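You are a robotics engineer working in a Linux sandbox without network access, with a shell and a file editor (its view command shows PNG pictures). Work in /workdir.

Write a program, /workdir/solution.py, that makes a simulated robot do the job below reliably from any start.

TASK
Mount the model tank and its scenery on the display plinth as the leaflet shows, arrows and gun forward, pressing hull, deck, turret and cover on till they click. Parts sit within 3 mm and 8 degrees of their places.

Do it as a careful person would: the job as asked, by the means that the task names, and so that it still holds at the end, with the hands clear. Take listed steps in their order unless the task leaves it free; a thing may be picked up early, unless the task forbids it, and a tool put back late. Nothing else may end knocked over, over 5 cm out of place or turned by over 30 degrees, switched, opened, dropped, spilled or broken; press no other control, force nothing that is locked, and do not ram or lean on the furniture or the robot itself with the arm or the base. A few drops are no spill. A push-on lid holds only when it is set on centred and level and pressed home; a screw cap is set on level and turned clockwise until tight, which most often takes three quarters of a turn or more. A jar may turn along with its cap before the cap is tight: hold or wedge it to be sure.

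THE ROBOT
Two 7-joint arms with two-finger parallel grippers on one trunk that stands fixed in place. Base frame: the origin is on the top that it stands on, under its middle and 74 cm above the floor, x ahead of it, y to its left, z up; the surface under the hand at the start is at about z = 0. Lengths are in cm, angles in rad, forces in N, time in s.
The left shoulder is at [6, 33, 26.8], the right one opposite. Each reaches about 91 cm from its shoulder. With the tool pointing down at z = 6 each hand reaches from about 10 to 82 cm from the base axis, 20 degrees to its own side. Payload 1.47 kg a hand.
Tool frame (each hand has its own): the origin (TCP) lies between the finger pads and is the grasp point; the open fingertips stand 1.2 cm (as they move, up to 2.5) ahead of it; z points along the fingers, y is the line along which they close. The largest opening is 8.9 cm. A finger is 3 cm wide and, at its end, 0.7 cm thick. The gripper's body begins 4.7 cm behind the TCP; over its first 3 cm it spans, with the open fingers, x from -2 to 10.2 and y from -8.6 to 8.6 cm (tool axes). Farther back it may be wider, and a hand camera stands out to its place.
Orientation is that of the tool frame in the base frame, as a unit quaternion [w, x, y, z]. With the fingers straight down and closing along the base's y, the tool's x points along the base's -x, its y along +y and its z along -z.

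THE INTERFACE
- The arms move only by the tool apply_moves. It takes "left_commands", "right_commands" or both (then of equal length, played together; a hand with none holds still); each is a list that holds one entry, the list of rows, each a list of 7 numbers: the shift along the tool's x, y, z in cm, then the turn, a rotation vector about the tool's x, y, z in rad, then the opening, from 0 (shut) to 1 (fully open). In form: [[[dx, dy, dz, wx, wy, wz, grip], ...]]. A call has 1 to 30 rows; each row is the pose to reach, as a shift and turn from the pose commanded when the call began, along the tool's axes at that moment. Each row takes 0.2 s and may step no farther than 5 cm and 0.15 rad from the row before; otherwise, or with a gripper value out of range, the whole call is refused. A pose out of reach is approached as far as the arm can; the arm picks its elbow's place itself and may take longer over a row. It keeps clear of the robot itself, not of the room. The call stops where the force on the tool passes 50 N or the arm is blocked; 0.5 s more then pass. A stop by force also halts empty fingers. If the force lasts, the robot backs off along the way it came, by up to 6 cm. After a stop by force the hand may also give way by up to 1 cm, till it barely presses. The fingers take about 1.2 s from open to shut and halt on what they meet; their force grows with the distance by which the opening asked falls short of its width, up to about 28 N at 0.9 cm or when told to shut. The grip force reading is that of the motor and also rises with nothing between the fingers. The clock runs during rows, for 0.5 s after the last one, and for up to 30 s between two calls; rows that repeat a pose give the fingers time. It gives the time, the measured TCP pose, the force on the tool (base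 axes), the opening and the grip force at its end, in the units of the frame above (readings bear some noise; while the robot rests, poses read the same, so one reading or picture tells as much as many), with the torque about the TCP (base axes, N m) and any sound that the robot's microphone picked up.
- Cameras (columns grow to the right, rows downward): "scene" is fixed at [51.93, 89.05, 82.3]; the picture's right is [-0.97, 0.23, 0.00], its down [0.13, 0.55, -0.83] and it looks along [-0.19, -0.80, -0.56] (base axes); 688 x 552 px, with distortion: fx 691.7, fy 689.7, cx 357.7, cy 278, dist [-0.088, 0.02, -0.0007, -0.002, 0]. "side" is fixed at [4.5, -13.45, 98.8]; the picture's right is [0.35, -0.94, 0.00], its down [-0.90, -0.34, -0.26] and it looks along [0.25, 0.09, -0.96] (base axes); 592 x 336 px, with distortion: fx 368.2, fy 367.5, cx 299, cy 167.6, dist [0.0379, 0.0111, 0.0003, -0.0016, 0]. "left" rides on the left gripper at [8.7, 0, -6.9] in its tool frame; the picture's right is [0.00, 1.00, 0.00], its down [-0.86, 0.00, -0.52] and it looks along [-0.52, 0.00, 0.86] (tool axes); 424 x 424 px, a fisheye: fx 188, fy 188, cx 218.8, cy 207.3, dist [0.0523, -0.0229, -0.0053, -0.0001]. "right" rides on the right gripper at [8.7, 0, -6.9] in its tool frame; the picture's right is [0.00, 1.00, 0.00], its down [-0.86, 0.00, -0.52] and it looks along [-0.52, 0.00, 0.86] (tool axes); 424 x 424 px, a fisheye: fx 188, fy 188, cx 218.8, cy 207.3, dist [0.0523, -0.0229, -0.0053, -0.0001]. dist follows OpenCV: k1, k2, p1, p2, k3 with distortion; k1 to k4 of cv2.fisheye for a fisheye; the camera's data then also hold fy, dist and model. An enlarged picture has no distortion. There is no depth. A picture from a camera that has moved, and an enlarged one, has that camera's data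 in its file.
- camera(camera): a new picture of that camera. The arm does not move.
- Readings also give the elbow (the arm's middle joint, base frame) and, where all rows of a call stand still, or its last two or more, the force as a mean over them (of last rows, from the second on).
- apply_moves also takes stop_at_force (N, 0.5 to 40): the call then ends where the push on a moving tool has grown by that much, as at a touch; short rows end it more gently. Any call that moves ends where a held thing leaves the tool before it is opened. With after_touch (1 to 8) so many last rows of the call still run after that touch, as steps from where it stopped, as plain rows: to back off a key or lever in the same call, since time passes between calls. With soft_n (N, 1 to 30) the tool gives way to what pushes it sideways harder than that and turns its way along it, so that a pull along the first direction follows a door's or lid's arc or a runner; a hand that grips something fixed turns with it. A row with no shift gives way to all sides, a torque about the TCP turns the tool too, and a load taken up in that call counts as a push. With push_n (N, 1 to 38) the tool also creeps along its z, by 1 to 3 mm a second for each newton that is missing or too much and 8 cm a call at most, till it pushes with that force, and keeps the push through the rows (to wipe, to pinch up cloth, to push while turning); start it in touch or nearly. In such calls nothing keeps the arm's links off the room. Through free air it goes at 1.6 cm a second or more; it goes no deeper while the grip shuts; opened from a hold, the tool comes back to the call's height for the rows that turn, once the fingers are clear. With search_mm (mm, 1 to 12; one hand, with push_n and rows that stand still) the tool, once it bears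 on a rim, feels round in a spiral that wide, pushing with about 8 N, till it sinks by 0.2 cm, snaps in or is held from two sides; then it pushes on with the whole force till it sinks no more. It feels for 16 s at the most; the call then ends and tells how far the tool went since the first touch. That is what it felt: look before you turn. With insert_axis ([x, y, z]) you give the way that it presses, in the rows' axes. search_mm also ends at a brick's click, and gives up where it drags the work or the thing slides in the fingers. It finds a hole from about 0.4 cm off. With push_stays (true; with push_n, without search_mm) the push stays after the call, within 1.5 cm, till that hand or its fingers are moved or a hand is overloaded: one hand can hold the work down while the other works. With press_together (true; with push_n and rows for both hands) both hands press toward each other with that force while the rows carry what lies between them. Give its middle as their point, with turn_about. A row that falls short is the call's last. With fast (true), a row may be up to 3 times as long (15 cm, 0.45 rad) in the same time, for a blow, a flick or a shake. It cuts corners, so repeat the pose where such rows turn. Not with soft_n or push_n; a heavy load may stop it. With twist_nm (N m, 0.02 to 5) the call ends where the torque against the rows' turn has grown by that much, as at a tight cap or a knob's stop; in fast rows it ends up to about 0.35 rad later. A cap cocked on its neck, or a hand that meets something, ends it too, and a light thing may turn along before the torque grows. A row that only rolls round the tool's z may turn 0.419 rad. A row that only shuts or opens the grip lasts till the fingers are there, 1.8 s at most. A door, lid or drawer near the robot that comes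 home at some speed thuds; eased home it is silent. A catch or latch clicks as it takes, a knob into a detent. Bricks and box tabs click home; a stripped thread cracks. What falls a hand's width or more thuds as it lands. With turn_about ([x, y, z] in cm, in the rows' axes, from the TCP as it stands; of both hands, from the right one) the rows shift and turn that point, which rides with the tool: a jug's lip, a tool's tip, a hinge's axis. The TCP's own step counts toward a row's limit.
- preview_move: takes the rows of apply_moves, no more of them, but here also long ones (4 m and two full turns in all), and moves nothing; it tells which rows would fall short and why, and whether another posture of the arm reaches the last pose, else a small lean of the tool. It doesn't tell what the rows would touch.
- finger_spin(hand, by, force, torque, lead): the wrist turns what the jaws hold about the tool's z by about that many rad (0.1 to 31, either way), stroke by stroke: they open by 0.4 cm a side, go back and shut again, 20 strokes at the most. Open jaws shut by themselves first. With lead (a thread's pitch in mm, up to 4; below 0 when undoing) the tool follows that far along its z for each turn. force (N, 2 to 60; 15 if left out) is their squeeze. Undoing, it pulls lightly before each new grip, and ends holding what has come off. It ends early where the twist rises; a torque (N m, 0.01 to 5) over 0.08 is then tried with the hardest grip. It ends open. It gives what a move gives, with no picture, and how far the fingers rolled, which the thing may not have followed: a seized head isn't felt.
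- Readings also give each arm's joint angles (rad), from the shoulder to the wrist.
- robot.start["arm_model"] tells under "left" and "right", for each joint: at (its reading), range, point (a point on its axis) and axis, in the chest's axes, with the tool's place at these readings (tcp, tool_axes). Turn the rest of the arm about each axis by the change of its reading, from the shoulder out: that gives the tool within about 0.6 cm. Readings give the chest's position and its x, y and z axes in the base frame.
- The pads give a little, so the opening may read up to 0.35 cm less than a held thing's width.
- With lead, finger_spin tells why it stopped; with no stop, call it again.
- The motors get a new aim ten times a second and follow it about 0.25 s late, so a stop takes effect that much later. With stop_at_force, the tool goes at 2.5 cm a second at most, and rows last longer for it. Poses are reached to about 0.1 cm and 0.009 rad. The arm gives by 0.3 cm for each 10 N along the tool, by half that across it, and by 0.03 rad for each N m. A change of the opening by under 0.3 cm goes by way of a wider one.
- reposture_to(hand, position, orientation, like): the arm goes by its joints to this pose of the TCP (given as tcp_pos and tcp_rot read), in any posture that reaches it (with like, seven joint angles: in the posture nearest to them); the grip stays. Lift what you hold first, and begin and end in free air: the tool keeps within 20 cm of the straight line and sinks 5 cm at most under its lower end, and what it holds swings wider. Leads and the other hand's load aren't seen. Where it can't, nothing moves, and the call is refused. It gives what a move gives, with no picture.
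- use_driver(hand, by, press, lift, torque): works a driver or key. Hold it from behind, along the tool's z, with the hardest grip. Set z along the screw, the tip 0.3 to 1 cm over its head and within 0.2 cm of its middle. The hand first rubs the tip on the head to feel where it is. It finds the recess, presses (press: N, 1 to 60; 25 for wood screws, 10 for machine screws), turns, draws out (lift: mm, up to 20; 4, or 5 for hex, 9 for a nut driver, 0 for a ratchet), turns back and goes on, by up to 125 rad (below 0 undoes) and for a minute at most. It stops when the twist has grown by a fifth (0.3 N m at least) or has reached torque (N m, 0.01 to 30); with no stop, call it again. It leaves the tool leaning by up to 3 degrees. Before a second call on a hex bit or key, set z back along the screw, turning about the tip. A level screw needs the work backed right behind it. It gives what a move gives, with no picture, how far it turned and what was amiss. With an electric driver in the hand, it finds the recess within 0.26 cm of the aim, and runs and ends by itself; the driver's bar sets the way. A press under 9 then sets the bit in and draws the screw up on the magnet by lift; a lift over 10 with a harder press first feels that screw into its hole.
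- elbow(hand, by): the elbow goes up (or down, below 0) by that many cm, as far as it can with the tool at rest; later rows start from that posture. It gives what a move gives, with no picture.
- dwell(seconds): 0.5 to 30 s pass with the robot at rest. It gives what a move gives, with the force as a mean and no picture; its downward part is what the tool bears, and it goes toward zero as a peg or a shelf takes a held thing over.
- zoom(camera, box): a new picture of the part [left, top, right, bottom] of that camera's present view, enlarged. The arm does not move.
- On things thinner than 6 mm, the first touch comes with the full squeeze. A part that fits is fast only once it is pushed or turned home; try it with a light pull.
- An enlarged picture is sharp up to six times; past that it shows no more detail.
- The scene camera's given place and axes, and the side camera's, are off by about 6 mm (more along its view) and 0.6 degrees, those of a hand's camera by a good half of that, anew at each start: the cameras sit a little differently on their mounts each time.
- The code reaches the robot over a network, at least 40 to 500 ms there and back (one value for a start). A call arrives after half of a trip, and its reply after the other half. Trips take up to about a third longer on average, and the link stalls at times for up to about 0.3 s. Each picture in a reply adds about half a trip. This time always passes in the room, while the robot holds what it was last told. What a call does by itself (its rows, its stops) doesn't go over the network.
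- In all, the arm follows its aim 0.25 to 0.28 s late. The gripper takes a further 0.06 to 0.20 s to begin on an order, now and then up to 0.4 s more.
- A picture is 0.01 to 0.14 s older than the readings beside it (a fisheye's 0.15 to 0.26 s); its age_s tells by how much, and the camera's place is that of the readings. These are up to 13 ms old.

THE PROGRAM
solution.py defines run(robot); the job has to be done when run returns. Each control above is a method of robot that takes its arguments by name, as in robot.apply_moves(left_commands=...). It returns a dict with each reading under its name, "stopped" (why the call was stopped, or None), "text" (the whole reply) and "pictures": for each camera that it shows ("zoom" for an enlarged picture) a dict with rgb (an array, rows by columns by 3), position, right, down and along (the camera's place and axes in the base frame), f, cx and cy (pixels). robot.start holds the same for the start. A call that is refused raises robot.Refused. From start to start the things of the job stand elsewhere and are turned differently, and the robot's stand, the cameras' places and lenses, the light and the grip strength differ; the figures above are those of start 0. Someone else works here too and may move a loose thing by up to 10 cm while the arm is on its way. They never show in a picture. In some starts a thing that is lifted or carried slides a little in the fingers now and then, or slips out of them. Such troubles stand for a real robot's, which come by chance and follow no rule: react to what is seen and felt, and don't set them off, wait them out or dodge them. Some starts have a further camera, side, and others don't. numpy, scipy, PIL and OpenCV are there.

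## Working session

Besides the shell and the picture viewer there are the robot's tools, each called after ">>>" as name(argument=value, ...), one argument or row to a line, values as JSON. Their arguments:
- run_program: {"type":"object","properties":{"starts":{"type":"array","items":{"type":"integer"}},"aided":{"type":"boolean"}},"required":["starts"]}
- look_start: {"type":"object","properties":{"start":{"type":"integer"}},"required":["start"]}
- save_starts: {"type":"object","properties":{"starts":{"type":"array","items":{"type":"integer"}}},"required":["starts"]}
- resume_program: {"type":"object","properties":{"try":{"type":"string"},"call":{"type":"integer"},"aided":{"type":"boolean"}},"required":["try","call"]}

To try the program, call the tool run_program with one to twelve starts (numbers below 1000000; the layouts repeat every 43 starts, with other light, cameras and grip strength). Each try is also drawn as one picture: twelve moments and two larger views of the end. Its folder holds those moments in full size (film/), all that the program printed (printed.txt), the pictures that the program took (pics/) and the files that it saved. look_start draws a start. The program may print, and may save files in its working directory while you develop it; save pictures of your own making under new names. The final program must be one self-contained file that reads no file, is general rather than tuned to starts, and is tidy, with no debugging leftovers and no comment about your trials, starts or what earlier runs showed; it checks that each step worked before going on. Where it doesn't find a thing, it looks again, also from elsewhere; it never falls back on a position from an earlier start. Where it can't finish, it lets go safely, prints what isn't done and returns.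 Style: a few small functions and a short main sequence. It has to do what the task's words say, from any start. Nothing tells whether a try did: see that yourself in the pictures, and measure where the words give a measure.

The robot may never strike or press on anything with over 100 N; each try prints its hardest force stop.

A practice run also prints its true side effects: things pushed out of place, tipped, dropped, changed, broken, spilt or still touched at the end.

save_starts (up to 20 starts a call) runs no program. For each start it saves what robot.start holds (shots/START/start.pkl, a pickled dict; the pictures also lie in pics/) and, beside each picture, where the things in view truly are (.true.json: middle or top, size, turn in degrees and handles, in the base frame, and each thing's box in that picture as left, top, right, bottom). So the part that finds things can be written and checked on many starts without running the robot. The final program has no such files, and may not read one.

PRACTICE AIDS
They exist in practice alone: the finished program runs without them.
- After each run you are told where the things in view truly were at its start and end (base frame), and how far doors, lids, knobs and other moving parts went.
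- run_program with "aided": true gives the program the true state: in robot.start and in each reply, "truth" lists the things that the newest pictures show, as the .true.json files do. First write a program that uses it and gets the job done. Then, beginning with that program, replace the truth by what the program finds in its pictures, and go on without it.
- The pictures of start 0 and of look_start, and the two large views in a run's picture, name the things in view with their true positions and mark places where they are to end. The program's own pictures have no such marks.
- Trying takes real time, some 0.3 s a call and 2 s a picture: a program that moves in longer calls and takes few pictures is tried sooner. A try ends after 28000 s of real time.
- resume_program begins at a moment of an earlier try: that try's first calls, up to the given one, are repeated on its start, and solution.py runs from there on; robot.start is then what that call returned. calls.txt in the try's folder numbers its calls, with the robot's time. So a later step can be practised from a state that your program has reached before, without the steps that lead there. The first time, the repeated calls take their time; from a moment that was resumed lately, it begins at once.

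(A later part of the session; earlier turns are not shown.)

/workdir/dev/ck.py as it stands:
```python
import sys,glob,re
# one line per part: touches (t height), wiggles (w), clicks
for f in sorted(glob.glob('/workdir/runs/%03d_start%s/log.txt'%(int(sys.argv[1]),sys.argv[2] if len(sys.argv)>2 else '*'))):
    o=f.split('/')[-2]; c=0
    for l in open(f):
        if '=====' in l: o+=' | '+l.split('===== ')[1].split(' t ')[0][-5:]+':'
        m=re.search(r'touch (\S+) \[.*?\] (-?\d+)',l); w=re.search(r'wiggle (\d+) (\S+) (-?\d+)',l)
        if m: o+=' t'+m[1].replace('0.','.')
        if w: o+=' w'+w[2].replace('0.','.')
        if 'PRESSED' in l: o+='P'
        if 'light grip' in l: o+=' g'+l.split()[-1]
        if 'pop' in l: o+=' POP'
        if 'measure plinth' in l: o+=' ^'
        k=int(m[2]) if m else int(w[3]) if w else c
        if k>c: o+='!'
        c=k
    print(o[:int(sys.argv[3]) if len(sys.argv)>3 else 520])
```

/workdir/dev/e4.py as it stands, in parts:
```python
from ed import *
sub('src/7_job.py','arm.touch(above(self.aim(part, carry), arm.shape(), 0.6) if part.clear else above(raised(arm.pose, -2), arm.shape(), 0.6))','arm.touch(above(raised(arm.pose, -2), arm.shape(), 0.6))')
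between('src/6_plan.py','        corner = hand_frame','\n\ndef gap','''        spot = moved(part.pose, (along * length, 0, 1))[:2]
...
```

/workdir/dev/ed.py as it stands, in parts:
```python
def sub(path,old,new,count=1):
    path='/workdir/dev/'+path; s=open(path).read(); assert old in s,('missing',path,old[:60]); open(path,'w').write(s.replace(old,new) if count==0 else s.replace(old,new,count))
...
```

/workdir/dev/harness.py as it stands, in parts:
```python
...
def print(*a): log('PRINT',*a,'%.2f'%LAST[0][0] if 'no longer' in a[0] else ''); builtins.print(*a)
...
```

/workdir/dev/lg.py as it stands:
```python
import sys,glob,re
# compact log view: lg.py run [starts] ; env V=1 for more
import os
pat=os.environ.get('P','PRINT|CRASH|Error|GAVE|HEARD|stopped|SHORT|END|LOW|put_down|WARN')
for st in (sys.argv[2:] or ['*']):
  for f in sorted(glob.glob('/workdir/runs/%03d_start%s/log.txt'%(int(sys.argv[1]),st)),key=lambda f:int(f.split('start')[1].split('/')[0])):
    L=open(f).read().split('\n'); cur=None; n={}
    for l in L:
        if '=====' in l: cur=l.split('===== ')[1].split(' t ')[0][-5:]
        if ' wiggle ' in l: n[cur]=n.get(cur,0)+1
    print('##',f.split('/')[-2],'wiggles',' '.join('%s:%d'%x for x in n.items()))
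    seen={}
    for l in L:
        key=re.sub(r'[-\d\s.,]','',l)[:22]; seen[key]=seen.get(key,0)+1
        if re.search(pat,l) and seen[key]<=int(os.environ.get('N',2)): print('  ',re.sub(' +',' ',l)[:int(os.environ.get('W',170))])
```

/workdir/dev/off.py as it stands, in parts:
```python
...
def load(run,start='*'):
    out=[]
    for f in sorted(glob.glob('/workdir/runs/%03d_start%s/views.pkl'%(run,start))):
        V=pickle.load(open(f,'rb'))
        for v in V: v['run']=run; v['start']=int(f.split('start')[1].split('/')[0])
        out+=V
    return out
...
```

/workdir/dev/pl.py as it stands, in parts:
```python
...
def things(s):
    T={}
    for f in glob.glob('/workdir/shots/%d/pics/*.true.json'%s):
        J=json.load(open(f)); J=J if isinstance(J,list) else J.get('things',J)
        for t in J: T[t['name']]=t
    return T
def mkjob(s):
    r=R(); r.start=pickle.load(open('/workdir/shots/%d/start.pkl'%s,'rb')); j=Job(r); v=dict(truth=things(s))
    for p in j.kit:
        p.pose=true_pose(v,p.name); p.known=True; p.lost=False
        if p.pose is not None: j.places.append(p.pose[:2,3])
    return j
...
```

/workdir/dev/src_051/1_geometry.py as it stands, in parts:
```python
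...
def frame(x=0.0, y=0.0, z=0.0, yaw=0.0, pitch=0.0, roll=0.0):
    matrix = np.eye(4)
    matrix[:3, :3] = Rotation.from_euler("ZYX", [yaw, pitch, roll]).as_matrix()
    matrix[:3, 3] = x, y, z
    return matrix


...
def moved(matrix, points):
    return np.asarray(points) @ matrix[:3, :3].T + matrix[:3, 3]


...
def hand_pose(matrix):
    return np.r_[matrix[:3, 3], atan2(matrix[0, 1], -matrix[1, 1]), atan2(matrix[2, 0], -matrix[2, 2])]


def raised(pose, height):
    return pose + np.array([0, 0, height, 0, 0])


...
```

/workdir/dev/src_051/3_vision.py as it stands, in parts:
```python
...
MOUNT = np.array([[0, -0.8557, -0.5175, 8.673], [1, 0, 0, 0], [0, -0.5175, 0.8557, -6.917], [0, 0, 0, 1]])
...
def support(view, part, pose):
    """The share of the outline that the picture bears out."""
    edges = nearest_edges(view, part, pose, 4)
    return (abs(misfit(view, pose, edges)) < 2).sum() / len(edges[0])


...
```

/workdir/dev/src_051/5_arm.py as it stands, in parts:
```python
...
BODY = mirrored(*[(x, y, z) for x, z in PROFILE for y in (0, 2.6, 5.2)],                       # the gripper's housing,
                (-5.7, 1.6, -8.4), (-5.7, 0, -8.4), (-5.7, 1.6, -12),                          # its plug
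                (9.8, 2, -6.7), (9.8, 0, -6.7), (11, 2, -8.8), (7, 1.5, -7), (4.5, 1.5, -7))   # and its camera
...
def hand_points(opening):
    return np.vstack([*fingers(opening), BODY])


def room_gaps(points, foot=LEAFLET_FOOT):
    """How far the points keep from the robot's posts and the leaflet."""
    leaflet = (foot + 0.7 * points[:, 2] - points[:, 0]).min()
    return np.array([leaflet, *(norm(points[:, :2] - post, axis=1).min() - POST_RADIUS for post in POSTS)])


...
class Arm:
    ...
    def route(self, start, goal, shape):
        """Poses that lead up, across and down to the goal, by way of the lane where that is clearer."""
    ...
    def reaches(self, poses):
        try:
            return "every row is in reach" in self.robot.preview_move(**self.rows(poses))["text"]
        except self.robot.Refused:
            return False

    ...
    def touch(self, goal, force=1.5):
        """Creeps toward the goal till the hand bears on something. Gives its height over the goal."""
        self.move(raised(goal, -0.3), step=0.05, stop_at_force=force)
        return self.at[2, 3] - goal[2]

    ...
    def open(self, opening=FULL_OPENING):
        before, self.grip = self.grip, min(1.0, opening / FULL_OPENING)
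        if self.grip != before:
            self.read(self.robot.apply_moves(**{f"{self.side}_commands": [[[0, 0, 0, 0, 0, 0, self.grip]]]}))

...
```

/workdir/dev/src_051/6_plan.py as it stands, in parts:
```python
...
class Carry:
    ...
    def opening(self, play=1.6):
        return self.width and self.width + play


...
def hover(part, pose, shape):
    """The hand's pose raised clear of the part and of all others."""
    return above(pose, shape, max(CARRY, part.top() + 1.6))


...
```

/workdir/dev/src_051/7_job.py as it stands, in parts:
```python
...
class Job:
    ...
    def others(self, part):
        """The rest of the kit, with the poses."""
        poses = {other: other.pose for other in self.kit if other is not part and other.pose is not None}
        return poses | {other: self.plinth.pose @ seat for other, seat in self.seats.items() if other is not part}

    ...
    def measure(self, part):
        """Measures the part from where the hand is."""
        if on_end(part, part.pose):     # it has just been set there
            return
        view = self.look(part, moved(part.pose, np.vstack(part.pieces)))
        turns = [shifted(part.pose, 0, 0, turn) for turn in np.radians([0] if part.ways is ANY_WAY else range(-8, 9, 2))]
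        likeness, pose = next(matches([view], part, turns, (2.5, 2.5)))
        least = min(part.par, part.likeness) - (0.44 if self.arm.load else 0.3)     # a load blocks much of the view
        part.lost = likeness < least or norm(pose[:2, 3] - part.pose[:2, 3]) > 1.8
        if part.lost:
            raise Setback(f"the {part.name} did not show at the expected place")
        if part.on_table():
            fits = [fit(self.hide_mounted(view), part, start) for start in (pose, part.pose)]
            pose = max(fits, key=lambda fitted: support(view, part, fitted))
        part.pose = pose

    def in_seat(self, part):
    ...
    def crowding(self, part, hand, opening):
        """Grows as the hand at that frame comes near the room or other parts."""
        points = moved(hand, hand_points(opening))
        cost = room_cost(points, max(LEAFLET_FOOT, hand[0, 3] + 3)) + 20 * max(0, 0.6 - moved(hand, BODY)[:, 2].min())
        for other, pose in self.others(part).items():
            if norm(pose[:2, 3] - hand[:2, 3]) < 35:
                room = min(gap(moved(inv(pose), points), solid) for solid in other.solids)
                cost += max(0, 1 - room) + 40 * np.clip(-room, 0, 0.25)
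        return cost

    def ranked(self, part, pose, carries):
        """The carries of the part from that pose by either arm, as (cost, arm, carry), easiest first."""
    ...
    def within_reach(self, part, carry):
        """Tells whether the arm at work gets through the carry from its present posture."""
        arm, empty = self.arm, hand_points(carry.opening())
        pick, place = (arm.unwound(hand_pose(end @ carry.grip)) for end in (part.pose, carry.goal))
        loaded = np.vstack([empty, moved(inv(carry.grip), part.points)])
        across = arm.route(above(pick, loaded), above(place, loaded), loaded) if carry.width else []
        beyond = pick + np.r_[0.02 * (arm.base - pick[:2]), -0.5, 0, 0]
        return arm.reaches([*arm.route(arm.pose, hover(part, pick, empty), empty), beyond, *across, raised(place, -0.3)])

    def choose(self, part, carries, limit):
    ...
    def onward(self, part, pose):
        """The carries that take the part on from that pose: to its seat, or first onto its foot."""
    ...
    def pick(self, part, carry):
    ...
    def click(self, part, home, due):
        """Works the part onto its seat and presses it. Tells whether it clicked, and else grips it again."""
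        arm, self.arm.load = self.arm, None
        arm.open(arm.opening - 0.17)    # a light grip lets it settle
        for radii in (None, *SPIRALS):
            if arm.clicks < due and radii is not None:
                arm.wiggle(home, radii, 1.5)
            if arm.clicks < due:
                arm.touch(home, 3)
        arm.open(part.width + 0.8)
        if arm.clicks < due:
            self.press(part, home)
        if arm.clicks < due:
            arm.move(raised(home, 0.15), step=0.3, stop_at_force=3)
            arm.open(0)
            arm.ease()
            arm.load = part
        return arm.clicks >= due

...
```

```bash
cd /workdir/dev; cat > /tmp/e.py <<'EOF'
from ed import *
sub('src/7_job.py','''        beyond = pick + np.r_[0.02 * (arm.base - pick[:2]), -0.5, 0, 0]
        return arm.reaches([*arm.route(arm.pose, hover(part, pick, empty), empty), beyond, *across, raised(place, -0.3)])
''','''        past_pick, past_place = (end + np.r_[0.04 * (arm.base - end[:2]), -0.4, 0, 0] for end in (pick, place))
        return arm.reaches([*arm.route(arm.pose, hover(part, pick, empty), empty), pick, past_pick,
                            *across, place, past_place])
''')
sub('src/7_job.py','''            pose = max(fits, key=lambda fitted: support(view, part, fitted))
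        part.pose = pose
''','''            place, pose = pose[:2, 3], max(fits, key=lambda fitted: support(view, part, fitted))
            if part.radius > 4:     # a shadow can pass for a long part's end, so its colours limit the shift
                pose[:2, 3] = place + (pose[:2, 3] - place) / max(1, norm(pose[:2, 3] - place) / 0.15)
        part.pose = pose
''')
sub('src/7_job.py','''        arm, self.arm.load = self.arm, None
        arm.open(arm.opening - 0.17)    # a light grip lets it settle
''','''        arm, self.arm.load = self.arm, None
        arm.touch(raised(home, 0.6))
        arm.open(arm.opening - 0.17)    # a light grip lets it settle
''')
EOF
PYTHONPATH=. python3 /tmp/e.py; ./build.sh harness.py
cat > lf.py <<'EOF'
from pl import *
import os
base=Job.crowding
def one(s):
    j=mkjob(s); T=things(s); L=T.get('display case leaflet'); out=[]
    if L is None:
        L=[v['truth']['display case leaflet'] for f in glob.glob('/workdir/runs/0[45]*/views.pkl') if int(f.split('start')[1].split('/')[0])%43==s for v in pickle.load(open(f,'rb'))[-1:] if 'display case leaflet' in v['truth']]
        if not L: return s,'no leaflet'
        L=L[0]
    F=inv(frame(*L['centre'][:2],0,np.radians(L['yaw']+90)))
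    def lg(p,k):
        pts=np.vstack([moved(F@frame(z=z)@e@k.grip,hand_points(k.opening())) for e in (p.pose,k.goal) for z in (0,3,6)])
        return np.maximum((-9.65+.7*pts[:,2]-pts[:,0])*.82,abs(pts[:,1])-21).min()
    for p in j.parts:
        if p.pose is None: continue
        o=[]
        for cap in (0,1.3):
            Job.crowding=lambda self,part,hand,op:base(self,part,hand,op)+min(cap,max(0,1-room_gaps(moved(hand,BODY))[0]))
            c,a,k=j.ranked(p,p.pose,j.onward(p,p.pose))[0]; o.append((a.side[0],hand_pose(p.pose@k.grip).round(1).tolist(),round(float(c),1),round(float(lg(p,k)),1)))
        if o[0][:2]!=o[1][:2] or o[0][3]<1: out.append('\n  %s %s %s'%(p.name,*o))
        j.seats[p]=inv(j.plinth.pose)@k.goal
    return s,L['centre'][:2],round(np.mean(j.places,0)[1]),''.join(out)
for r in Pool().map(one,range(43)): print(*r)
EOF
time python3 lf.py
```

```text
1270 sol.py
0 [64.4, -8.6] -9 
1 [62.4, -10.9] -15 
2 [64.7, -13.3] -11 
3 [58.3, -7.1] -12 
4 [64.4, -6.5] -7 
  cover ('r', [43.1, 19.9, 5.1, 0.1, 0.0], 0.3, 8.2) ('r', [43.1, 19.9, 5.1, -3.1, 0.0], 0.4, 10.0)
5 [64.0, -12.9] -13 
6 [63.2, -9.6] -8 
7 [63.8, -5.4] -6 
8 [64.2, -9.9] -2 
  turret ('r', [42.1, -32.6, 2.9, 0.5, 0.0], 3.7, 7.7) ('r', [42.1, -32.6, 2.9, -2.6, 0.0], 3.8, 7.8)
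9 [64.2, -8.3] -9 
10 [63.0, -5.1] -14 
  drums ('r', [42.6, -9.3, 3.2, -0.9, 0.0], 1.1, 7.3) ('r', [42.6, -9.3, 3.2, 2.2, 0.0], 1.7, 7.3)
  hull ('r', [56.3, -33.1, 3.2, -0.1, 0.2], 1.8, 0.9) ('r', [56.3, -33.1, 3.2, -0.1, 0.2], 3.1, 0.9)
  turret ('r', [43.0, -31.3, 2.9, -1.2, 0.0], 3.3, 6.4) ('r', [43.0, -31.3, 3.2, -1.2, 0.2], 4.5, 6.6)
11 [62.8, -7.1] -10 
12 [63.6, -30.5] -27 
  deck ('r', [43.2, -35.0, 3.1, -0.4, 0.2], 2.4, 7.0) ('r', [43.2, -35.0, 3.3, -0.4, 0.4], 3.3, 7.0)
13 [58.6, -6.3] -8 
14 [64.7, -14.7] -23 
15 [62.5, -36.9] -45 
  tree ('r', [45.7, -41.6, 3.5, -1.9, -0.2], 2.9, 4.3) ('r', [45.7, -41.6, 3.5, -2.7, -0.2], 4.1, 4.4)
16 [62.5, -7.0] -16 
17 [64.7, -26.9] -34 
18 [63.6, -14.0] -19 
  name plate ('r', [41.7, -27.7, 3.2, 0.8, 0.0], 1.0, 8.4) ('r', [41.7, -27.7, 3.2, -2.4, 0.0], 1.7, 8.4)
  tree ('r', [45.8, -1.7, 3.2, 1.7, 0.0], 1.8, 5.1) ('r', [45.8, -1.7, 3.5, -3.0, -0.2], 3.0, 5.8)
19 [63.5, -49.8] -48 
20 [62.3, -7.0] -17 
  wall ('r', [42.6, -20.4, 3.2, -0.9, 0.0], 0.9, 6.9) ('r', [42.6, -20.4, 3.2, 2.3, 0.0], 1.5, 6.9)
21 [63.6, -26.8] -37 
22 [64.6, -7.4] -10 
  wall ('r', [44.0, -7.1, 3.2, 2.5, 0.0], 1.0, 7.5) ('r', [44.0, -7.1, 3.5, 2.5, -0.2], 2.3, 7.6)
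23 [63.9, -12.5] -12 
24 [54.0, -5.5] -11 
  turret ('r', [45.5, -31.5, 2.9, 0.6, 0.0], 2.4, -0.8) ('r', [45.5, -31.5, 2.9, 0.6, 0.0], 3.7, -0.8)
25 [63.5, -15.1] -19 
26 [62.3, -5.5] -12 
27 [64.9, -36.9] -44 
  drums ('r', [37.6, -45.6, 3.2, 0.2, 0.0], 0.9, 8.6) ('r', [37.6, -45.6, 3.5, 0.2, 0.2], 2.1, 9.6)
28 [63.6, -9.6] -9 
29 [64.5, -16.9] -12 
30 [59.3, -17.9] -25 
  name plate ('r', [41.8, -33.4, 3.2, 0.5, 0.0], 1.9, 4.2) ('r', [41.8, -33.4, 3.2, -2.6, 0.0], 2.2, 4.8)
31 [63.0, -4.9] -9 
32 [64.7, -9.8] -11 
  turret ('r', [54.0, -35.8, 2.9, -0.6, 0.0], 2.3, 0.5) ('r', [54.0, -35.8, 2.9, -0.6, 0.0], 3.6, 0.5)
33 [59.5, -11.0] -8 
34 [64.4, -6.6] -12 
35 [63.9, -27.5] -34 
36 [64.2, -8.5] -9 
37 [60.6, -11.0] -9 
38 [63.6, -10.3] -14 
39 [58.4, -8.1] -7 
40 [63.9, -7.5] -10 
41 [57.7, -14.8] -16 
  wall ('r', [41.9, -26.5, 3.6, -1.2, -0.4], 3.3, 3.2) ('r', [41.9, -26.5, 3.6, 1.9, -0.4], 3.3, 3.9)
42 [64.8, -48.1] -50 
real	0m25.833s
user	0m45.101s
sys	0m0.263s
```

```bash
cd /workdir/dev; sed -i 's/max(0,1-room_gaps(moved(hand,BODY))\[0\])/max(0,-room_gaps(moved(hand,MOUNT[None,:3,3]))[0])/; s/for cap in (0,1.3)/for cap in (0,2)/' lf.py; python3 lf.py | grep -B1 "^  " | grep -v "^--"
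```

```text
0 [64.4, -8.6] -9 
  turret ('r', [45.8, -25.8, 2.9, 0.7, 0.0], 2.8, 5.3) ('r', [45.8, -25.8, 2.9, -2.4, 0.0], 4.3, 5.3)
1 [62.4, -10.9] -15 
  name plate ('r', [46.4, -36.4, 3.2, 0.9, 0.0], 1.1, 3.9) ('r', [46.4, -36.4, 3.2, -2.3, 0.0], 1.2, 4.5)
2 [64.7, -13.3] -11 
  tree ('r', [50.0, -14.1, 3.5, 0.1, 0.2], 7.3, 3.2) ('r', [50.0, -14.1, 3.2, 1.7, 0.0], 7.4, 2.4)
4 [64.4, -6.5] -7 
  cover ('r', [43.1, 19.9, 5.1, 0.1, 0.0], 0.3, 8.2) ('r', [43.1, 19.9, 5.1, -3.1, 0.0], 0.4, 10.0)
5 [64.0, -12.9] -13 
  drums ('r', [48.3, 9.1, 3.2, 0.8, 0.0], 0.8, 4.0) ('l', [48.3, 9.1, 3.2, -2.3, 0.0], 1.9, 4.0)
7 [63.8, -5.4] -6 
  turret ('r', [46.0, -22.7, 2.9, -1.0, 0.0], 3.3, 4.0) ('r', [46.0, -22.7, 2.9, 2.2, 0.0], 3.4, 4.0)
10 [63.0, -5.1] -14 
  hull ('r', [56.3, -33.1, 3.2, -0.1, 0.2], 1.8, 0.9) ('r', [56.3, -33.1, 3.2, -0.1, 0.2], 3.8, 0.9)
11 [62.8, -7.1] -10 
  deck ('r', [45.7, -14.7, 2.9, 0.9, 0.0], 3.3, 3.5) ('r', [45.7, -14.7, 3.1, 0.9, 0.2], 4.2, 3.6)
14 [64.7, -14.7] -23 
  tree ('r', [50.3, -12.2, 3.2, 1.6, 0.0], 1.6, 2.3) ('r', [50.3, -12.2, 3.2, -1.6, 0.0], 1.7, 2.3)
17 [64.7, -26.9] -34 
  drums ('r', [48.8, -24.3, 3.2, -1.3, 0.0], 1.0, 3.7) ('r', [48.8, -24.3, 3.2, 1.8, 0.0], 1.0, 3.7)
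19 [63.5, -49.8] -48 
  wall ('r', [49.4, -64.9, 3.5, -1.1, -0.2], 2.7, 1.5) ('r', [49.4, -64.9, 3.6, 2.0, -0.4], 4.2, 1.6)
  tree ('r', [48.8, -39.9, 3.5, -0.4, 0.2], 2.4, 3.3) ('r', [48.8, -39.9, 3.2, -1.9, 0.0], 2.4, 2.8)
20 [62.3, -7.0] -17 
  drums ('r', [49.2, -20.9, 3.2, 1.0, 0.0], 0.9, 1.5) ('r', [49.2, -20.9, 3.2, -2.1, 0.0], 1.1, 1.5)
24 [54.0, -5.5] -11 
  turret ('r', [45.5, -31.5, 2.9, 0.6, 0.0], 2.4, -0.8) ('r', [45.5, -31.5, 2.9, -2.5, 0.0], 3.4, 1.0)
31 [63.0, -4.9] -9 
  drums ('r', [49.0, -10.7, 3.2, -1.0, 0.0], 1.1, 2.0) ('r', [49.0, -10.7, 3.2, 2.1, 0.0], 1.1, 2.0)
32 [64.7, -9.8] -11 
  turret ('r', [54.0, -35.8, 2.9, -0.6, 0.0], 2.3, 0.5) ('r', [54.0, -35.8, 2.9, 2.5, 0.0], 3.9, 0.5)
35 [63.9, -27.5] -34 
  name plate ('r', [46.1, -48.1, 3.6, -1.4, -0.4], 3.4, 5.3) ('r', [46.1, -48.1, 3.6, 1.7, -0.4], 3.5, 5.7)
```

```bash
cd /workdir/dev; cat > /tmp/e.py <<'EOF'
from ed import *
sub('src/7_job.py','''        for other, pose in self.others(part).items():
            if norm(pose[:2, 3] - hand[:2, 3]) < 35:''','''        cost += np.clip(-room_gaps(moved(hand, [MOUNT[:3, 3]]))[0], 0, 2)    # the camera had better face away
        for other, pose in self.others(part).items():
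            if norm(pose[:2, 3] - hand[:2, 3]) < 35:''')
sub('src/7_job.py','# the camera had better face away','# the camera stands out toward the leaflet')
EOF
PYTHONPATH=. python3 /tmp/e.py; ./build.sh harness.py
```

```text
1271 sol.py
```

>>> run_program(
  starts=[215,216,217,220,222,225,229,234,235,239,246,247],
  aided=true,
)

```text
start 215: the program ran to its end; ended at 672 s after 299 calls; force stops 0; side effects: none; picture: runs/052_start215/film.png
truly, at the start (base frame, cm): display plinth middle [29.6, -13.4, 1.2], turned -180.0 degrees; miniature brick wall middle [33.8, 7.0, 1.2], turned -139.0 degrees; name plate middle [43.3, -4.6, 1.0], turned -153.0 degrees; miniature fir tree middle [48.4, -7.3, 2.1], turned 88.0 degrees; miniature oil drums middle [19.9, -2.7, 0.9], turned -32.0 degrees; tracked lower hull middle [8.2, -18.5, 0.9], turned 90.0 degrees; model deck middle [22.1, -27.9, 0.5], turned -56.0 degrees; model turret middle [43.6, -27.7, 0.7], turned 40.0 degrees; clear display cover middle [18.4, 11.4, 2.9], turned -53.0 degrees; display case leaflet middle [64.4, -8.6, 13.3], turned -89.0 degrees; toy tank carton middle [67.0, 29.1, 15.0], turned -92.0 degrees; toy tank carton middle [67.0, 29.5, 5.0], turned -89.0 degrees
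truly, at the end (base frame, cm): display plinth middle [30.0, -13.6, 1.2], turned -180.0 degrees; miniature brick wall middle [37.2, -15.3, 2.5], turned -180.0 degrees; name plate middle [36.9, -11.8, 2.3], turned 0.0 degrees; miniature fir tree middle [21.9, -15.0, 3.4], turned 37.0 degrees; miniature oil drums middle [22.0, -12.4, 2.2], turned -180.0 degrees; tracked lower hull middle [29.2, -13.6, 2.7], turned 180.0 degrees; model deck middle [29.2, -13.6, 3.8], turned 180.0 degrees; model turret middle [32.2, -13.6, 4.6], turned -180.0 degrees; clear display cover middle [30.0, -13.6, 3.9], turned -180.0 degrees; toy tank carton middle [67.0, 29.1, 15.0], turned -92.0 degrees; commander figure middle [45.0, 46.0, 1.7], turned -90.0 degrees
All parts are mounted.

start 216: the program ran to its end; ended at 621 s after 329 calls; force stops 0; side effects: none; picture: runs/052_start216/film.png
truly, at the start (base frame, cm): display plinth middle [15.2, -11.3, 1.2], turned 155.0 degrees; miniature brick wall middle [42.4, -27.4, 1.2], turned -60.0 degrees; name plate middle [46.4, -36.4, 1.0], turned -130.0 degrees; miniature fir tree middle [29.2, -8.9, 2.1], turned 65.0 degrees; miniature oil drums middle [30.8, -1.8, 0.9], turned 91.0 degrees; tracked lower hull middle [24.6, -32.4, 0.9], turned 32.0 degrees; model deck middle [37.1, -25.6, 0.5], turned 87.0 degrees; model turret middle [42.8, -13.0, 0.7], turned -113.0 degrees; clear display cover middle [29.2, 21.3, 2.9], turned 143.0 degrees; display case leaflet middle [62.4, -10.9, 13.3], turned -92.0 degrees; toy tank carton middle [67.0, 29.1, 15.0], turned -92.0 degrees; toy tank carton middle [67.0, 29.5, 5.0], turned -89.0 degrees
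truly, at the end (base frame, cm): display plinth middle [16.2, -11.1, 1.2], turned 154.0 degrees; miniature brick wall middle [21.9, -15.7, 2.5], turned -26.0 degrees; name plate middle [23.1, -12.5, 2.3], turned -26.0 degrees; miniature fir tree middle [8.3, -8.7, 3.4], turned 119.0 degrees; miniature oil drums middle [9.5, -6.4, 2.2], turned -26.0 degrees; tracked lower hull middle [15.4, -10.7, 2.7], turned 154.0 degrees; model deck middle [15.5, -10.7, 3.8], turned 154.0 degrees; model turret middle [18.2, -12.1, 4.6], turned 154.0 degrees; clear display cover middle [16.2, -11.1, 3.9], turned 154.0 degrees; toy tank carton middle [67.0, 29.1, 15.0], turned -92.0 degrees; commander figure middle [45.0, 46.0, 1.7], turned -90.0 degrees
Setback: the deck slipped out of the fingers.
All parts are mounted.

start 217: the program ran to its end; ended at 506 s after 268 calls; force stops 0; side effects: none; picture: runs/052_start217/film.png
truly, at the start (base frame, cm): display plinth middle [19.4, -0.6, 1.2], turned -179.0 degrees; miniature brick wall middle [10.5, -21.1, 1.2], turned 31.0 degrees; name plate middle [42.6, -13.5, 1.0], turned 53.0 degrees; miniature fir tree middle [50.0, -14.1, 2.1], turned 50.0 degrees; miniature oil drums middle [37.1, -14.3, 0.9], turned -108.0 degrees; tracked lower hull middle [22.8, -22.6, 0.9], turned 94.0 degrees; model deck middle [37.5, -22.7, 0.5], turned -86.0 degrees; model turret middle [28.6, -11.7, 0.7], turned -30.0 degrees; clear display cover middle [30.8, 21.2, 2.9], turned -67.0 degrees; toy tank carton middle [67.0, 29.1, 15.0], turned -92.0 degrees; display case leaflet middle [64.7, -13.3, 13.3], turned -90.0 degrees; toy tank carton middle [67.0, 29.5, 5.0], turned -89.0 degrees; commander figure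 middle [45.0, 46.0, 1.7], turned -90.0 degrees; turret roof middle [36.6, 45.1, 0.8], turned -84.0 degrees
truly, at the end (base frame, cm): display plinth middle [19.5, -0.8, 1.2], turned -180.0 degrees; miniature brick wall middle [26.7, -2.4, 2.5], turned 0.0 degrees; name plate middle [26.5, 1.1, 2.3], turned 0.0 degrees; miniature fir tree middle [11.5, -2.0, 3.4], turned 46.0 degrees; miniature oil drums middle [11.6, 0.5, 2.2], turned -180.0 degrees; tracked lower hull middle [18.7, -0.8, 2.7], turned -180.0 degrees; model deck middle [18.7, -0.8, 3.8], turned -180.0 degrees; model turret middle [21.8, -0.7, 4.6], turned -180.0 degrees; clear display cover middle [19.5, -0.8, 3.9], turned 180.0 degrees; toy tank carton middle [67.0, 29.1, 15.0], turned -92.0 degrees; commander figure middle [45.0, 46.0, 1.7], turned -90.0 degrees
All parts are mounted.

start 220: the program ran to its end; ended at 805 s after 321 calls; force stops 0; side effects: none; picture: runs/052_start220/film.png
truly, at the start (base frame, cm): display plinth middle [30.7, -9.5, 1.2], turned 40.0 degrees; miniature brick wall middle [39.8, 3.3, 1.2], turned 38.0 degrees; name plate middle [27.6, -28.8, 1.0], turned 94.0 degrees; miniature fir tree middle [46.4, -20.8, 2.1], turned 124.0 degrees; miniature oil drums middle [48.4, 9.1, 0.9], turned 47.0 degrees; tracked lower hull middle [20.4, -25.5, 0.9], turned -75.0 degrees; model deck middle [36.5, -27.7, 0.5], turned -76.0 degrees; model turret middle [47.0, -32.3, 0.7], turned -109.0 degrees; clear display cover middle [27.1, 22.0, 2.9], turned 40.0 degrees; display case leaflet middle [64.0, -12.9, 13.3], turned -92.0 degrees; toy tank carton middle [67.0, 29.1, 15.0], turned -92.0 degrees; toy tank carton middle [67.0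, 29.5, 5.0], turned -89.0 degrees
truly, at the end (base frame, cm): display plinth middle [31.1, -9.6, 1.2], turned 40.0 degrees; miniature brick wall middle [24.5, -12.9, 2.5], turned 40.0 degrees; name plate middle [27.0, -15.3, 2.3], turned 40.0 degrees; miniature fir tree middle [36.5, -3.3, 3.4], turned 169.0 degrees; miniature oil drums middle [38.1, -5.4, 2.2], turned -140.0 degrees; tracked lower hull middle [31.7, -9.0, 2.7], turned 40.0 degrees; model deck middle [31.7, -9.0, 3.8], turned 40.0 degrees; model turret middle [29.4, -11.0, 4.6], turned 40.0 degrees; clear display cover middle [31.1, -9.6, 3.9], turned 40.0 degrees; toy tank carton middle [67.0, 29.1, 15.0], turned -92.0 degrees
Setback: the drums did not show at the expected place.
All parts are mounted.

start 222: the program ran to its end; ended at 747 s after 332 calls; force stops 0; side effects: none; picture: runs/052_start222/film.png
truly, at the start (base frame, cm): display plinth middle [28.7, 26.8, 1.2], turned -43.0 degrees; miniature brick wall middle [48.9, -7.8, 1.2], turned -167.0 degrees; name plate middle [26.8, -7.1, 1.0], turned 36.0 degrees; miniature fir tree middle [17.0, -5.4, 2.1], turned -92.0 degrees; miniature oil drums middle [37.8, -6.6, 0.9], turned -138.0 degrees; tracked lower hull middle [15.6, -18.9, 0.9], turned 127.0 degrees; model deck middle [31.5, -20.6, 0.5], turned -163.0 degrees; model turret middle [47.6, -25.1, 0.7], turned 124.0 degrees; clear display cover middle [37.1, 8.4, 2.9], turned 11.0 degrees; display case leaflet middle [63.8, -5.4, 13.3], turned -91.0 degrees; toy tank carton middle [67.0, 29.1, 15.0], turned -92.0 degrees; toy tank carton middle [67.0, 29.5, 5.0], turned -89.0 degrees; commander figure middle [45.0, 46.0, 1.7], turned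 -90.0 degrees; turret roof middle [36.6, 45.1, 0.8], turned -84.0 degrees; toy turret middle [27.0, 45.1, 1.0], turned -95.0 degrees
truly, at the end (base frame, cm): display plinth middle [28.7, 26.8, 1.2], turned -43.0 degrees; miniature brick wall middle [24.6, 32.9, 2.5], turned -43.0 degrees; name plate middle [22.4, 30.2, 2.3], turned 137.0 degrees; miniature fir tree middle [35.5, 22.2, 3.4], turned -125.0 degrees; miniature oil drums middle [33.7, 20.4, 2.2], turned -43.0 degrees; tracked lower hull middle [29.3, 26.3, 2.7], turned -43.0 degrees; model deck middle [29.3, 26.3, 3.8], turned -43.0 degrees; model turret middle [27.0, 28.4, 4.6], turned -43.0 degrees; clear display cover middle [28.7, 26.8, 3.9], turned 137.0 degrees; toy tank carton middle [67.0, 29.1, 15.0], turned -92.0 degrees; commander figure middle [45.0, 46.0, 1.7], turned -90.0 degrees
Setback: the hull did not show at the expected place.
All parts are mounted.

start 225: the program ran to its end; ended at 529 s after 278 calls; force stops 0; side effects: none; picture: runs/052_start225/film.png
truly, at the start (base frame, cm): display plinth middle [29.1, 2.0, 1.2], turned 171.0 degrees; miniature brick wall middle [31.3, -10.8, 1.2], turned -102.0 degrees; name plate middle [29.5, -19.5, 1.0], turned 154.0 degrees; miniature fir tree middle [27.2, -25.7, 2.1], turned -160.0 degrees; miniature oil drums middle [42.6, -9.3, 0.9], turned -54.0 degrees; tracked lower hull middle [56.2, -33.1, 0.9], turned -7.0 degrees; model deck middle [39.9, -19.1, 0.5], turned -25.0 degrees; model turret middle [43.9, -34.0, 0.7], turned 109.0 degrees; clear display cover middle [39.8, 18.6, 2.9], turned 151.0 degrees; toy tank carton middle [67.0, 29.1, 15.0], turned -92.0 degrees; display case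 leaflet middle [63.0, -5.1, 13.3], turned -89.0 degrees; toy tank carton middle [67.0, 29.5, 5.0], turned -89.0 degrees; commander figure middle [45.0, 46.0, 1.7], turned -90.0 degrees; turret roof middle [36.6, 45.1, 0.8], turned -84.0 degrees
truly, at the end (base frame, cm): display plinth middle [29.8, 2.0, 1.2], turned 170.0 degrees; miniature brick wall middle [36.6, -0.9, 2.5], turned 170.0 degrees; name plate middle [36.9, 2.5, 2.3], turned 170.0 degrees; miniature fir tree middle [21.6, 2.1, 3.4], turned -107.0 degrees; miniature oil drums middle [22.1, 4.7, 2.2], turned -10.0 degrees; tracked lower hull middle [29.0, 2.1, 2.7], turned 170.0 degrees; model deck middle [29.0, 2.1, 3.8], turned 170.0 degrees; model turret middle [32.0, 1.6, 4.6], turned 170.0 degrees; clear display cover middle [29.8, 2.0, 3.9], turned 170.0 degrees; toy tank carton middle [67.0, 29.1, 15.0], turned -92.0 degrees; commander figure middle [45.0, 46.0, 1.7], turned -90.0 degrees
All parts are mounted.

start 229: the program ran to its end; ended at 539 s after 276 calls; force stops 0; side effects: none; picture: runs/052_start229/film.png
truly, at the start (base frame, cm): display plinth middle [21.5, -11.1, 1.2], turned 174.0 degrees; miniature brick wall middle [36.4, -25.2, 1.2], turned -112.0 degrees; name plate middle [49.5, -35.2, 1.0], turned -178.0 degrees; miniature fir tree middle [50.3, -12.2, 2.1], turned 179.0 degrees; miniature oil drums middle [47.9, -30.6, 0.9], turned 151.0 degrees; tracked lower hull middle [24.1, -24.4, 0.9], turned -12.0 degrees; model deck middle [52.9, -44.1, 0.5], turned -173.0 degrees; model turret middle [35.1, -35.2, 0.7], turned 76.0 degrees; clear display cover middle [27.3, 10.2, 2.9], turned 119.0 degrees; display case leaflet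 middle [64.7, -14.8, 13.3], turned -90.0 degrees; toy tank carton middle [67.0, 19.1, 15.0], turned -92.0 degrees; toy tank carton middle [67.0, 19.5, 5.0], turned -89.0 degrees
truly, at the end (base frame, cm): display plinth middle [21.9, -11.2, 1.2], turned 174.0 degrees; miniature brick wall middle [28.9, -13.7, 2.5], turned 174.0 degrees; name plate middle [29.0, -10.2, 2.3], turned 174.0 degrees; miniature fir tree middle [13.7, -11.6, 3.4], turned 174.0 degrees; miniature oil drums middle [14.2, -9.1, 2.2], turned -6.0 degrees; tracked lower hull middle [21.1, -11.1, 2.7], turned 174.0 degrees; model deck middle [21.2, -11.2, 3.8], turned 174.0 degrees; model turret middle [24.2, -11.5, 4.6], turned 174.0 degrees; clear display cover middle [21.9, -11.2, 3.9], turned -6.0 degrees; toy tank leaflet middle [63.9, 55.5, 13.3], turned -90.0 degrees
All parts are mounted.

start 234: the program ran to its end; ended at 626 s after 319 calls; force stops 0; side effects: none; picture: runs/052_start234/film.png
truly, at the start (base frame, cm): display plinth middle [27.6, -37.1, 1.2], turned 6.0 degrees; miniature brick wall middle [49.4, -64.9, 1.2], turned -64.0 degrees; name plate middle [42.8, -21.0, 1.0], turned -51.0 degrees; miniature fir tree middle [48.8, -39.9, 2.1], turned -156.0 degrees; miniature oil drums middle [44.2, -63.3, 0.9], turned 57.0 degrees; tracked lower hull middle [24.1, -49.2, 0.9], turned -33.0 degrees; model deck middle [17.1, -62.8, 0.5], turned -6.0 degrees; model turret middle [34.2, -71.2, 0.7], turned -32.0 degrees; clear display cover middle [19.1, -17.5, 2.9], turned -135.0 degrees; turret roof middle [36.5, 5.1, 0.8], turned -84.0 degrees; commander figure middle [45.0, 6.0, 1.7], turned -90.0 degrees; toy turret middle [27.0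, 5.1, 1.0], turned -95.0 degrees; toy tank carton middle [67.0, -10.9, 15.0], turned -92.0 degrees; toy tank carton middle [67.0, -10.5, 5.0], turned -89.0 degrees; toy tank chassis middle [28.5, 22.5, 3.0], turned -90.0 degrees; toy tank leaflet middle [63.9, 25.5, 13.3], turned -90.0 degrees
truly, at the end (base frame, cm): display plinth middle [28.4, -37.1, 1.2], turned 6.0 degrees; miniature brick wall middle [21.0, -36.3, 2.5], turned -174.0 degrees; name plate middle [21.7, -39.7, 2.3], turned -173.0 degrees; miniature fir tree middle [36.3, -34.9, 3.4], turned -154.0 degrees; miniature oil drums middle [36.5, -37.5, 2.2], turned -173.0 degrees; tracked lower hull middle [29.2, -37.0, 2.7], turned 7.0 degrees; model deck middle [29.2, -37.0, 3.8], turned 7.0 degrees; model turret middle [26.1, -37.4, 4.6], turned 7.0 degrees; clear display cover middle [28.4, -37.1, 3.9], turned -173.0 degrees
Setback: the turret did not show at the expected place.
All parts are mounted.

start 235: the program ran to its end; ended at 525 s after 271 calls; force stops 0; side effects: none; picture: runs/052_start235/film.png
truly, at the start (base frame, cm): display plinth middle [24.4, -7.6, 1.2], turned -92.0 degrees; miniature brick wall middle [42.6, -20.4, 1.2], turned 130.0 degrees; name plate middle [37.7, -21.2, 1.0], turned 60.0 degrees; miniature fir tree middle [27.3, -30.2, 2.1], turned -105.0 degrees; miniature oil drums middle [49.2, -20.9, 0.9], turned -122.0 degrees; tracked lower hull middle [16.0, -21.0, 0.9], turned -101.0 degrees; model deck middle [39.2, -8.1, 0.5], turned 117.0 degrees; model turret middle [52.9, -33.8, 0.7], turned 168.0 degrees; clear display cover middle [39.8, 8.9, 2.9], turned 124.0 degrees; display case leaflet middle [62.3,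 -7.0, 13.3], turned -89.0 degrees; toy tank carton middle [67.0, 29.1, 15.0], turned -92.0 degrees; toy tank carton middle [67.0, 29.5, 5.0], turned -89.0 degrees
truly, at the end (base frame, cm): display plinth middle [24.6, -7.6, 1.2], turned -91.0 degrees; miniature brick wall middle [26.4, -0.5, 2.5], turned -92.0 degrees; name plate middle [23.0, -0.7, 2.3], turned 89.0 degrees; miniature fir tree middle [25.7, -15.8, 3.4], turned -123.0 degrees; miniature oil drums middle [23.1, -15.6, 2.2], turned 89.0 degrees; tracked lower hull middle [24.5, -8.4, 2.7], turned -92.0 degrees; model deck middle [24.5, -8.4, 3.8], turned -92.0 degrees; model turret middle [24.6, -5.4, 4.6], turned -91.0 degrees; clear display cover middle [24.6, -7.6, 3.9], turned 89.0 degrees; toy tank carton middle [67.0, 29.1, 15.0], turned -92.0 degrees; commander figure middle [45.0, 46.0, 1.7], turned -90.0 degrees
All parts are mounted.

start 239: the program ran to its end; ended at 970 s after 452 calls; force stops 0; side effects: none; picture: runs/052_start239/film.png
truly, at the start (base frame, cm): display plinth middle [24.5, -22.4, 1.2], turned -91.0 degrees; miniature brick wall middle [34.5, -18.7, 1.2], turned -164.0 degrees; name plate middle [37.2, -6.9, 1.0], turned -59.0 degrees; miniature fir tree middle [32.3, -12.1, 2.1], turned 15.0 degrees; miniature oil drums middle [14.1, 20.9, 0.9], turned 62.0 degrees; tracked lower hull middle [0.2, -17.2, 0.9], turned 148.0 degrees; model deck middle [12.3, -21.7, 0.5], turned -85.0 degrees; model turret middle [43.1, -33.2, 0.7], turned 35.0 degrees; clear display cover middle [27.8, 13.7, 2.9], turned 87.0 degrees; display case leaflet middle [54.0, -5.5, 13.3], turned -89.0 degrees; toy tank carton middle [57.0, 29.1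, 15.0], turned -92.0 degrees; toy tank carton middle [57.0, 29.5, 5.0], turned -89.0 degrees
truly, at the end (base frame, cm): display plinth middle [24.7, -22.6, 1.2], turned -92.0 degrees; miniature brick wall middle [26.5, -15.4, 2.5], turned -92.0 degrees; name plate middle [23.0, -15.6, 2.3], turned 88.0 degrees; miniature fir tree middle [25.8, -30.7, 3.4], turned 9.0 degrees; miniature oil drums middle [23.2, -30.5, 2.2], turned -92.0 degrees; tracked lower hull middle [24.6, -23.4, 2.7], turned -92.0 degrees; model deck middle [24.6, -23.4, 3.8], turned -92.0 degrees; model turret middle [24.7, -20.3, 4.6], turned -92.0 degrees; clear display cover middle [24.7, -22.6, 3.9], turned 88.0 degrees; toy tank carton middle [57.0, 29.1, 15.0], turned -92.0 degrees; toy tank leaflet middle [53.9, 65.5, 13.3], turned -90.0 degrees
Setback: the name plate slipped out of the fingers.
Setback: the name plate slipped out of the fingers.
Setback: the left arm fell short.
Setback: the right arm fell short.
All parts are mounted.

start 246: the program ran to its end; ended at 540 s after 289 calls; force stops 0; side effects: none; picture: runs/052_start246/film.png
truly, at the start (base frame, cm): display plinth middle [32.0, -0.3, 1.2], turned 167.0 degrees; miniature brick wall middle [30.0, -21.2, 1.2], turned 16.0 degrees; name plate middle [38.4, -10.1, 1.0], turned -41.0 degrees; miniature fir tree middle [46.0, 8.4, 2.1], turned -25.0 degrees; miniature oil drums middle [49.0, -10.7, 0.9], turned 123.0 degrees; tracked lower hull middle [21.3, -31.5, 0.9], turned 5.0 degrees; model deck middle [22.2, -10.6, 0.5], turned 173.0 degrees; model turret middle [38.2, -21.8, 0.7], turned -61.0 degrees; clear display cover middle [28.5, 18.3, 2.9], turned 155.0 degrees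; toy tank carton middle [67.0, 29.1, 15.0], turned -92.0 degrees; display case leaflet middle [63.0, -4.9, 13.3], turned -90.0 degrees; toy tank carton middle [67.0, 29.5, 5.0], turned -89.0 degrees; turret roof middle [36.6, 45.1, 0.8], turned -84.0 degrees
truly, at the end (base frame, cm): display plinth middle [32.4, -0.6, 1.2], turned 167.0 degrees; miniature brick wall middle [39.1, -3.9, 2.5], turned -13.0 degrees; name plate middle [39.5, -0.4, 2.3], turned -13.0 degrees; miniature fir tree middle [24.2, -0.1, 3.4], turned -110.0 degrees; miniature oil drums middle [24.9, 2.4, 2.2], turned -13.0 degrees; tracked lower hull middle [31.6, -0.4, 2.7], turned 167.0 degrees; model deck middle [31.7, -0.4, 3.8], turned 167.0 degrees; model turret middle [34.6, -1.1, 4.6], turned 167.0 degrees; clear display cover middle [32.4, -0.6, 3.9], turned -13.0 degrees; toy tank carton middle [67.0, 29.1, 15.0], turned -92.0 degrees; commander figure middle [45.0, 46.0, 1.7], turned -90.0 degrees
Setback: the drums did not show at the expected place.
All parts are mounted.

start 247: the program ran to its end; ended at 616 s after 291 calls; force stops 0; side effects: none; picture: runs/052_start247/film.png
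truly, at the start (base frame, cm): display plinth middle [37.7, -16.8, 1.2], turned -94.0 degrees; miniature brick wall middle [24.9, 3.5, 1.2], turned 64.0 degrees; name plate middle [47.4, -0.2, 1.0], turned 128.0 degrees; miniature fir tree middle [19.9, -7.5, 2.1], turned 132.0 degrees; miniature oil drums middle [28.3, -7.8, 0.9], turned 74.0 degrees; tracked lower hull middle [33.9, -34.1, 0.9], turned -167.0 degrees; model deck middle [11.7, -19.6, 0.5], turned 45.0 degrees; model turret middle [56.4, -37.4, 0.7], turned 146.0 degrees; clear display cover middle [35.4, 17.6, 2.9], turned 163.0 degrees; display case leaflet middle [64.7, -9.8, 13.3], turned -90.0 degrees; toy tank carton middle [67.0, 29.1, 15.0], turned -92.0 degrees; toy tank carton middle [67.0, 29.5, 5.0], turned -89.0 degrees
truly, at the end (base frame, cm): display plinth middle [38.1, -16.6, 1.2], turned -93.0 degrees; miniature brick wall middle [40.2, -9.6, 2.5], turned 87.0 degrees; name plate middle [36.7, -9.7, 2.3], turned 87.0 degrees; miniature fir tree middle [38.9, -24.8, 3.4], turned 76.0 degrees; miniature oil drums middle [36.3, -24.6, 2.2], turned 87.0 degrees; tracked lower hull middle [38.0, -17.5, 2.7], turned -93.0 degrees; model deck middle [38.0, -17.4, 3.8], turned -93.0 degrees; model turret middle [38.2, -14.4, 4.6], turned -94.0 degrees; clear display cover middle [38.1, -16.6, 3.9], turned -93.0 degrees; toy tank carton middle [67.0, 29.1, 15.0], turned -92.0 degrees; commander figure middle [45.0, 46.0, 1.7], turned -90.0 degrees
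Setback: the drums did not show at the expected place.
All parts are mounted.
```

```bash
cd /workdir/dev; P='PRINT Set|CRASH|Error|GAVE|HEARD|SHORT|untangled|leant|guard' N=3 W=130 python3 lg.py 52; python3 ck.py 52 '*' 900| sed 's/| wall.*| hull/ hull/'
```

```text
## 052_start215 wiggles wall:1 plate:1 drums:1 cover:2
## 052_start216 wiggles wall:1 plate:1 drums:1 tree:1 hull:1 deck:2 urret:1
   [205] PRINT Setback: the deck slipped out of the fingers. 
## 052_start217 wiggles wall:1 plate:1 drums:1 tree:1 hull:1
## 052_start220 wiggles wall:1 plate:1 drums:1 tree:1 hull:1 deck:1
   [136] PRINT Setback: the drums did not show at the expected place. 
## 052_start222 wiggles wall:1 plate:1 drums:1 tree:1 hull:1
   [197] PRINT Setback: the hull did not show at the expected place. 
## 052_start225 wiggles wall:1 plate:1 drums:1 tree:1 cover:2
## 052_start229 wiggles wall:1 plate:1 drums:1 tree:1 hull:1 urret:1
## 052_start234 wiggles wall:1 plate:1 drums:1 hull:1 deck:1 cover:1
   [242] PRINT Setback: the turret did not show at the expected place. 
## 052_start235 wiggles wall:1 drums:1 tree:1 deck:1
## 052_start239 wiggles wall:1 plate:1 drums:1 tree:1 hull:1
   [95] PRINT Setback: the name plate slipped out of the fingers. 
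   [119] PRINT Setback: the name plate slipped out of the fingers. 
   [245] left [ 23.41 -30.37 18.93] F [-0.4, -0.5, -0.8] w 1.6 None ['SHORT']
   [245] PRINT Setback: the left arm fell short. 
   [249] WARN untangled left
   [279] right [ 25.78 -30.52 5.94] F [-0.9, 0.0, 0.6] w 1.97 None ['SHORT']
   [279] PRINT Setback: the right arm fell short. 
   [282] WARN untangled right
## 052_start246 wiggles wall:1 plate:1 drums:1 tree:1 deck:1
   [114] PRINT Setback: the drums did not show at the expected place. 
## 052_start247 wiggles plate:1 drums:1 tree:1 hull:1 deck:1 urret:1
   [112] PRINT Setback: the drums did not show at the expected place. 
052_start215  hull: ^ ^ t-.20 g4.4 t-.02! | deck: ^ t-.30 g4.6 t-.04! | urret: ^ t-.25 g3.1 t-.00! | cover: ^ t-.33 g3.4 t.11 w.07 t.03 w-.05 t-.08 t.30!P
052_start216  hull: ^ ^ ^ t.27 g6.9 t.63 w.47! | deck: ^ ^ ^ t-.26 g3.9 t.27 w.28 t.28 w.28 t.25 t.36P g27.4 ^ t-.20 g3.7 t-.25! | urret: ^ t-.25 g4.3 t.31 w-.03! | cover: ^ t.17 g7.2 t.02!
052_start217  hull: ^ ^ t-.27 g6.6 t.08 w-.08! | deck: ^ t-.33 g6.5 t-.01! | urret: ^ t-.13 g4.4 t.25! | cover: ^ t.18 g4.1 t.02!
052_start220  hull: ^ ^ t-.17 g4.8 t.20 w-.03! | deck: ^ t-.28 g7.4 t.10 w-.06! | urret: ^ t-.25 g4.4 t.00! | cover: ^ t.18 g4.4 t-.06!
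052_start222  hull: ^ ^ ^ t-.25 g6.1 t.06 w-.06! | deck: ^ t-.24 g6.1 t.21! | urret: ^ t-.34 g4.9 t.03! | cover: ^ t.05 g6.0 t-.08!
052_start225  hull: ^ ^ t-.03 g6.5 t.21! | deck: ^ t-.27 g3.7 t-.03! | urret: ^ t.15 g4.5 t.40! | cover: ^ t.93 g3.5 t1.50 w.87 t.86 w.85 t.72!
052_start229  hull: ^ ^ t-.27 g4.8 t.10 w-.10! | deck: ^ t-.40 g4.7 t-.07! | urret: ^ t-.27 g4.1 t.30 w-.04! | cover: ^ t-.31 g4.8 t-.02!
052_start234  hull: ^ ^ t-.33 g4.5 t.07 w-.16! | deck: ^ t-.25 g5.1 t.26 w-.02! | urret: ^ ^ t-.27 g5.9 t-.02! | cover: ^ t-.29 g5.3 t.20 w-.01!
052_start235  hull: ^ ^ t-.32 g4.0 t-.03! | deck: ^ t-.24 g3.2 t.18 w-.10! | urret: ^ t-.34 g4.4 t-.01! | cover: ^ t.26 g3.9 t.00!
052_start239  hull: ^ ^ t-.24 g4.5 t.05 w-.12! | deck: ^ t-.23 g3.4 t-.03! | urret: ^ t-.34 g3.9 t-.05! | cover: ^ t.15 g5.2 t.02!
052_start246  hull: ^ ^ t-.13 g6.3 t.25! | deck: ^ t-.24 g5.9 t.13 w.03! | urret: ^ t-.29 g4.5 t.04! | cover: ^ t-.27 g4.0 t-.02!
052_start247  hull: ^ ^ t-.27 g5.9 t.12 w-.05! | deck: ^ t-.23 g5.7 t.24 w-.01! | urret: ^ t.10 g3.8 t.70 w.31! | cover: ^ t-.29 g3.7 t-.08!
```

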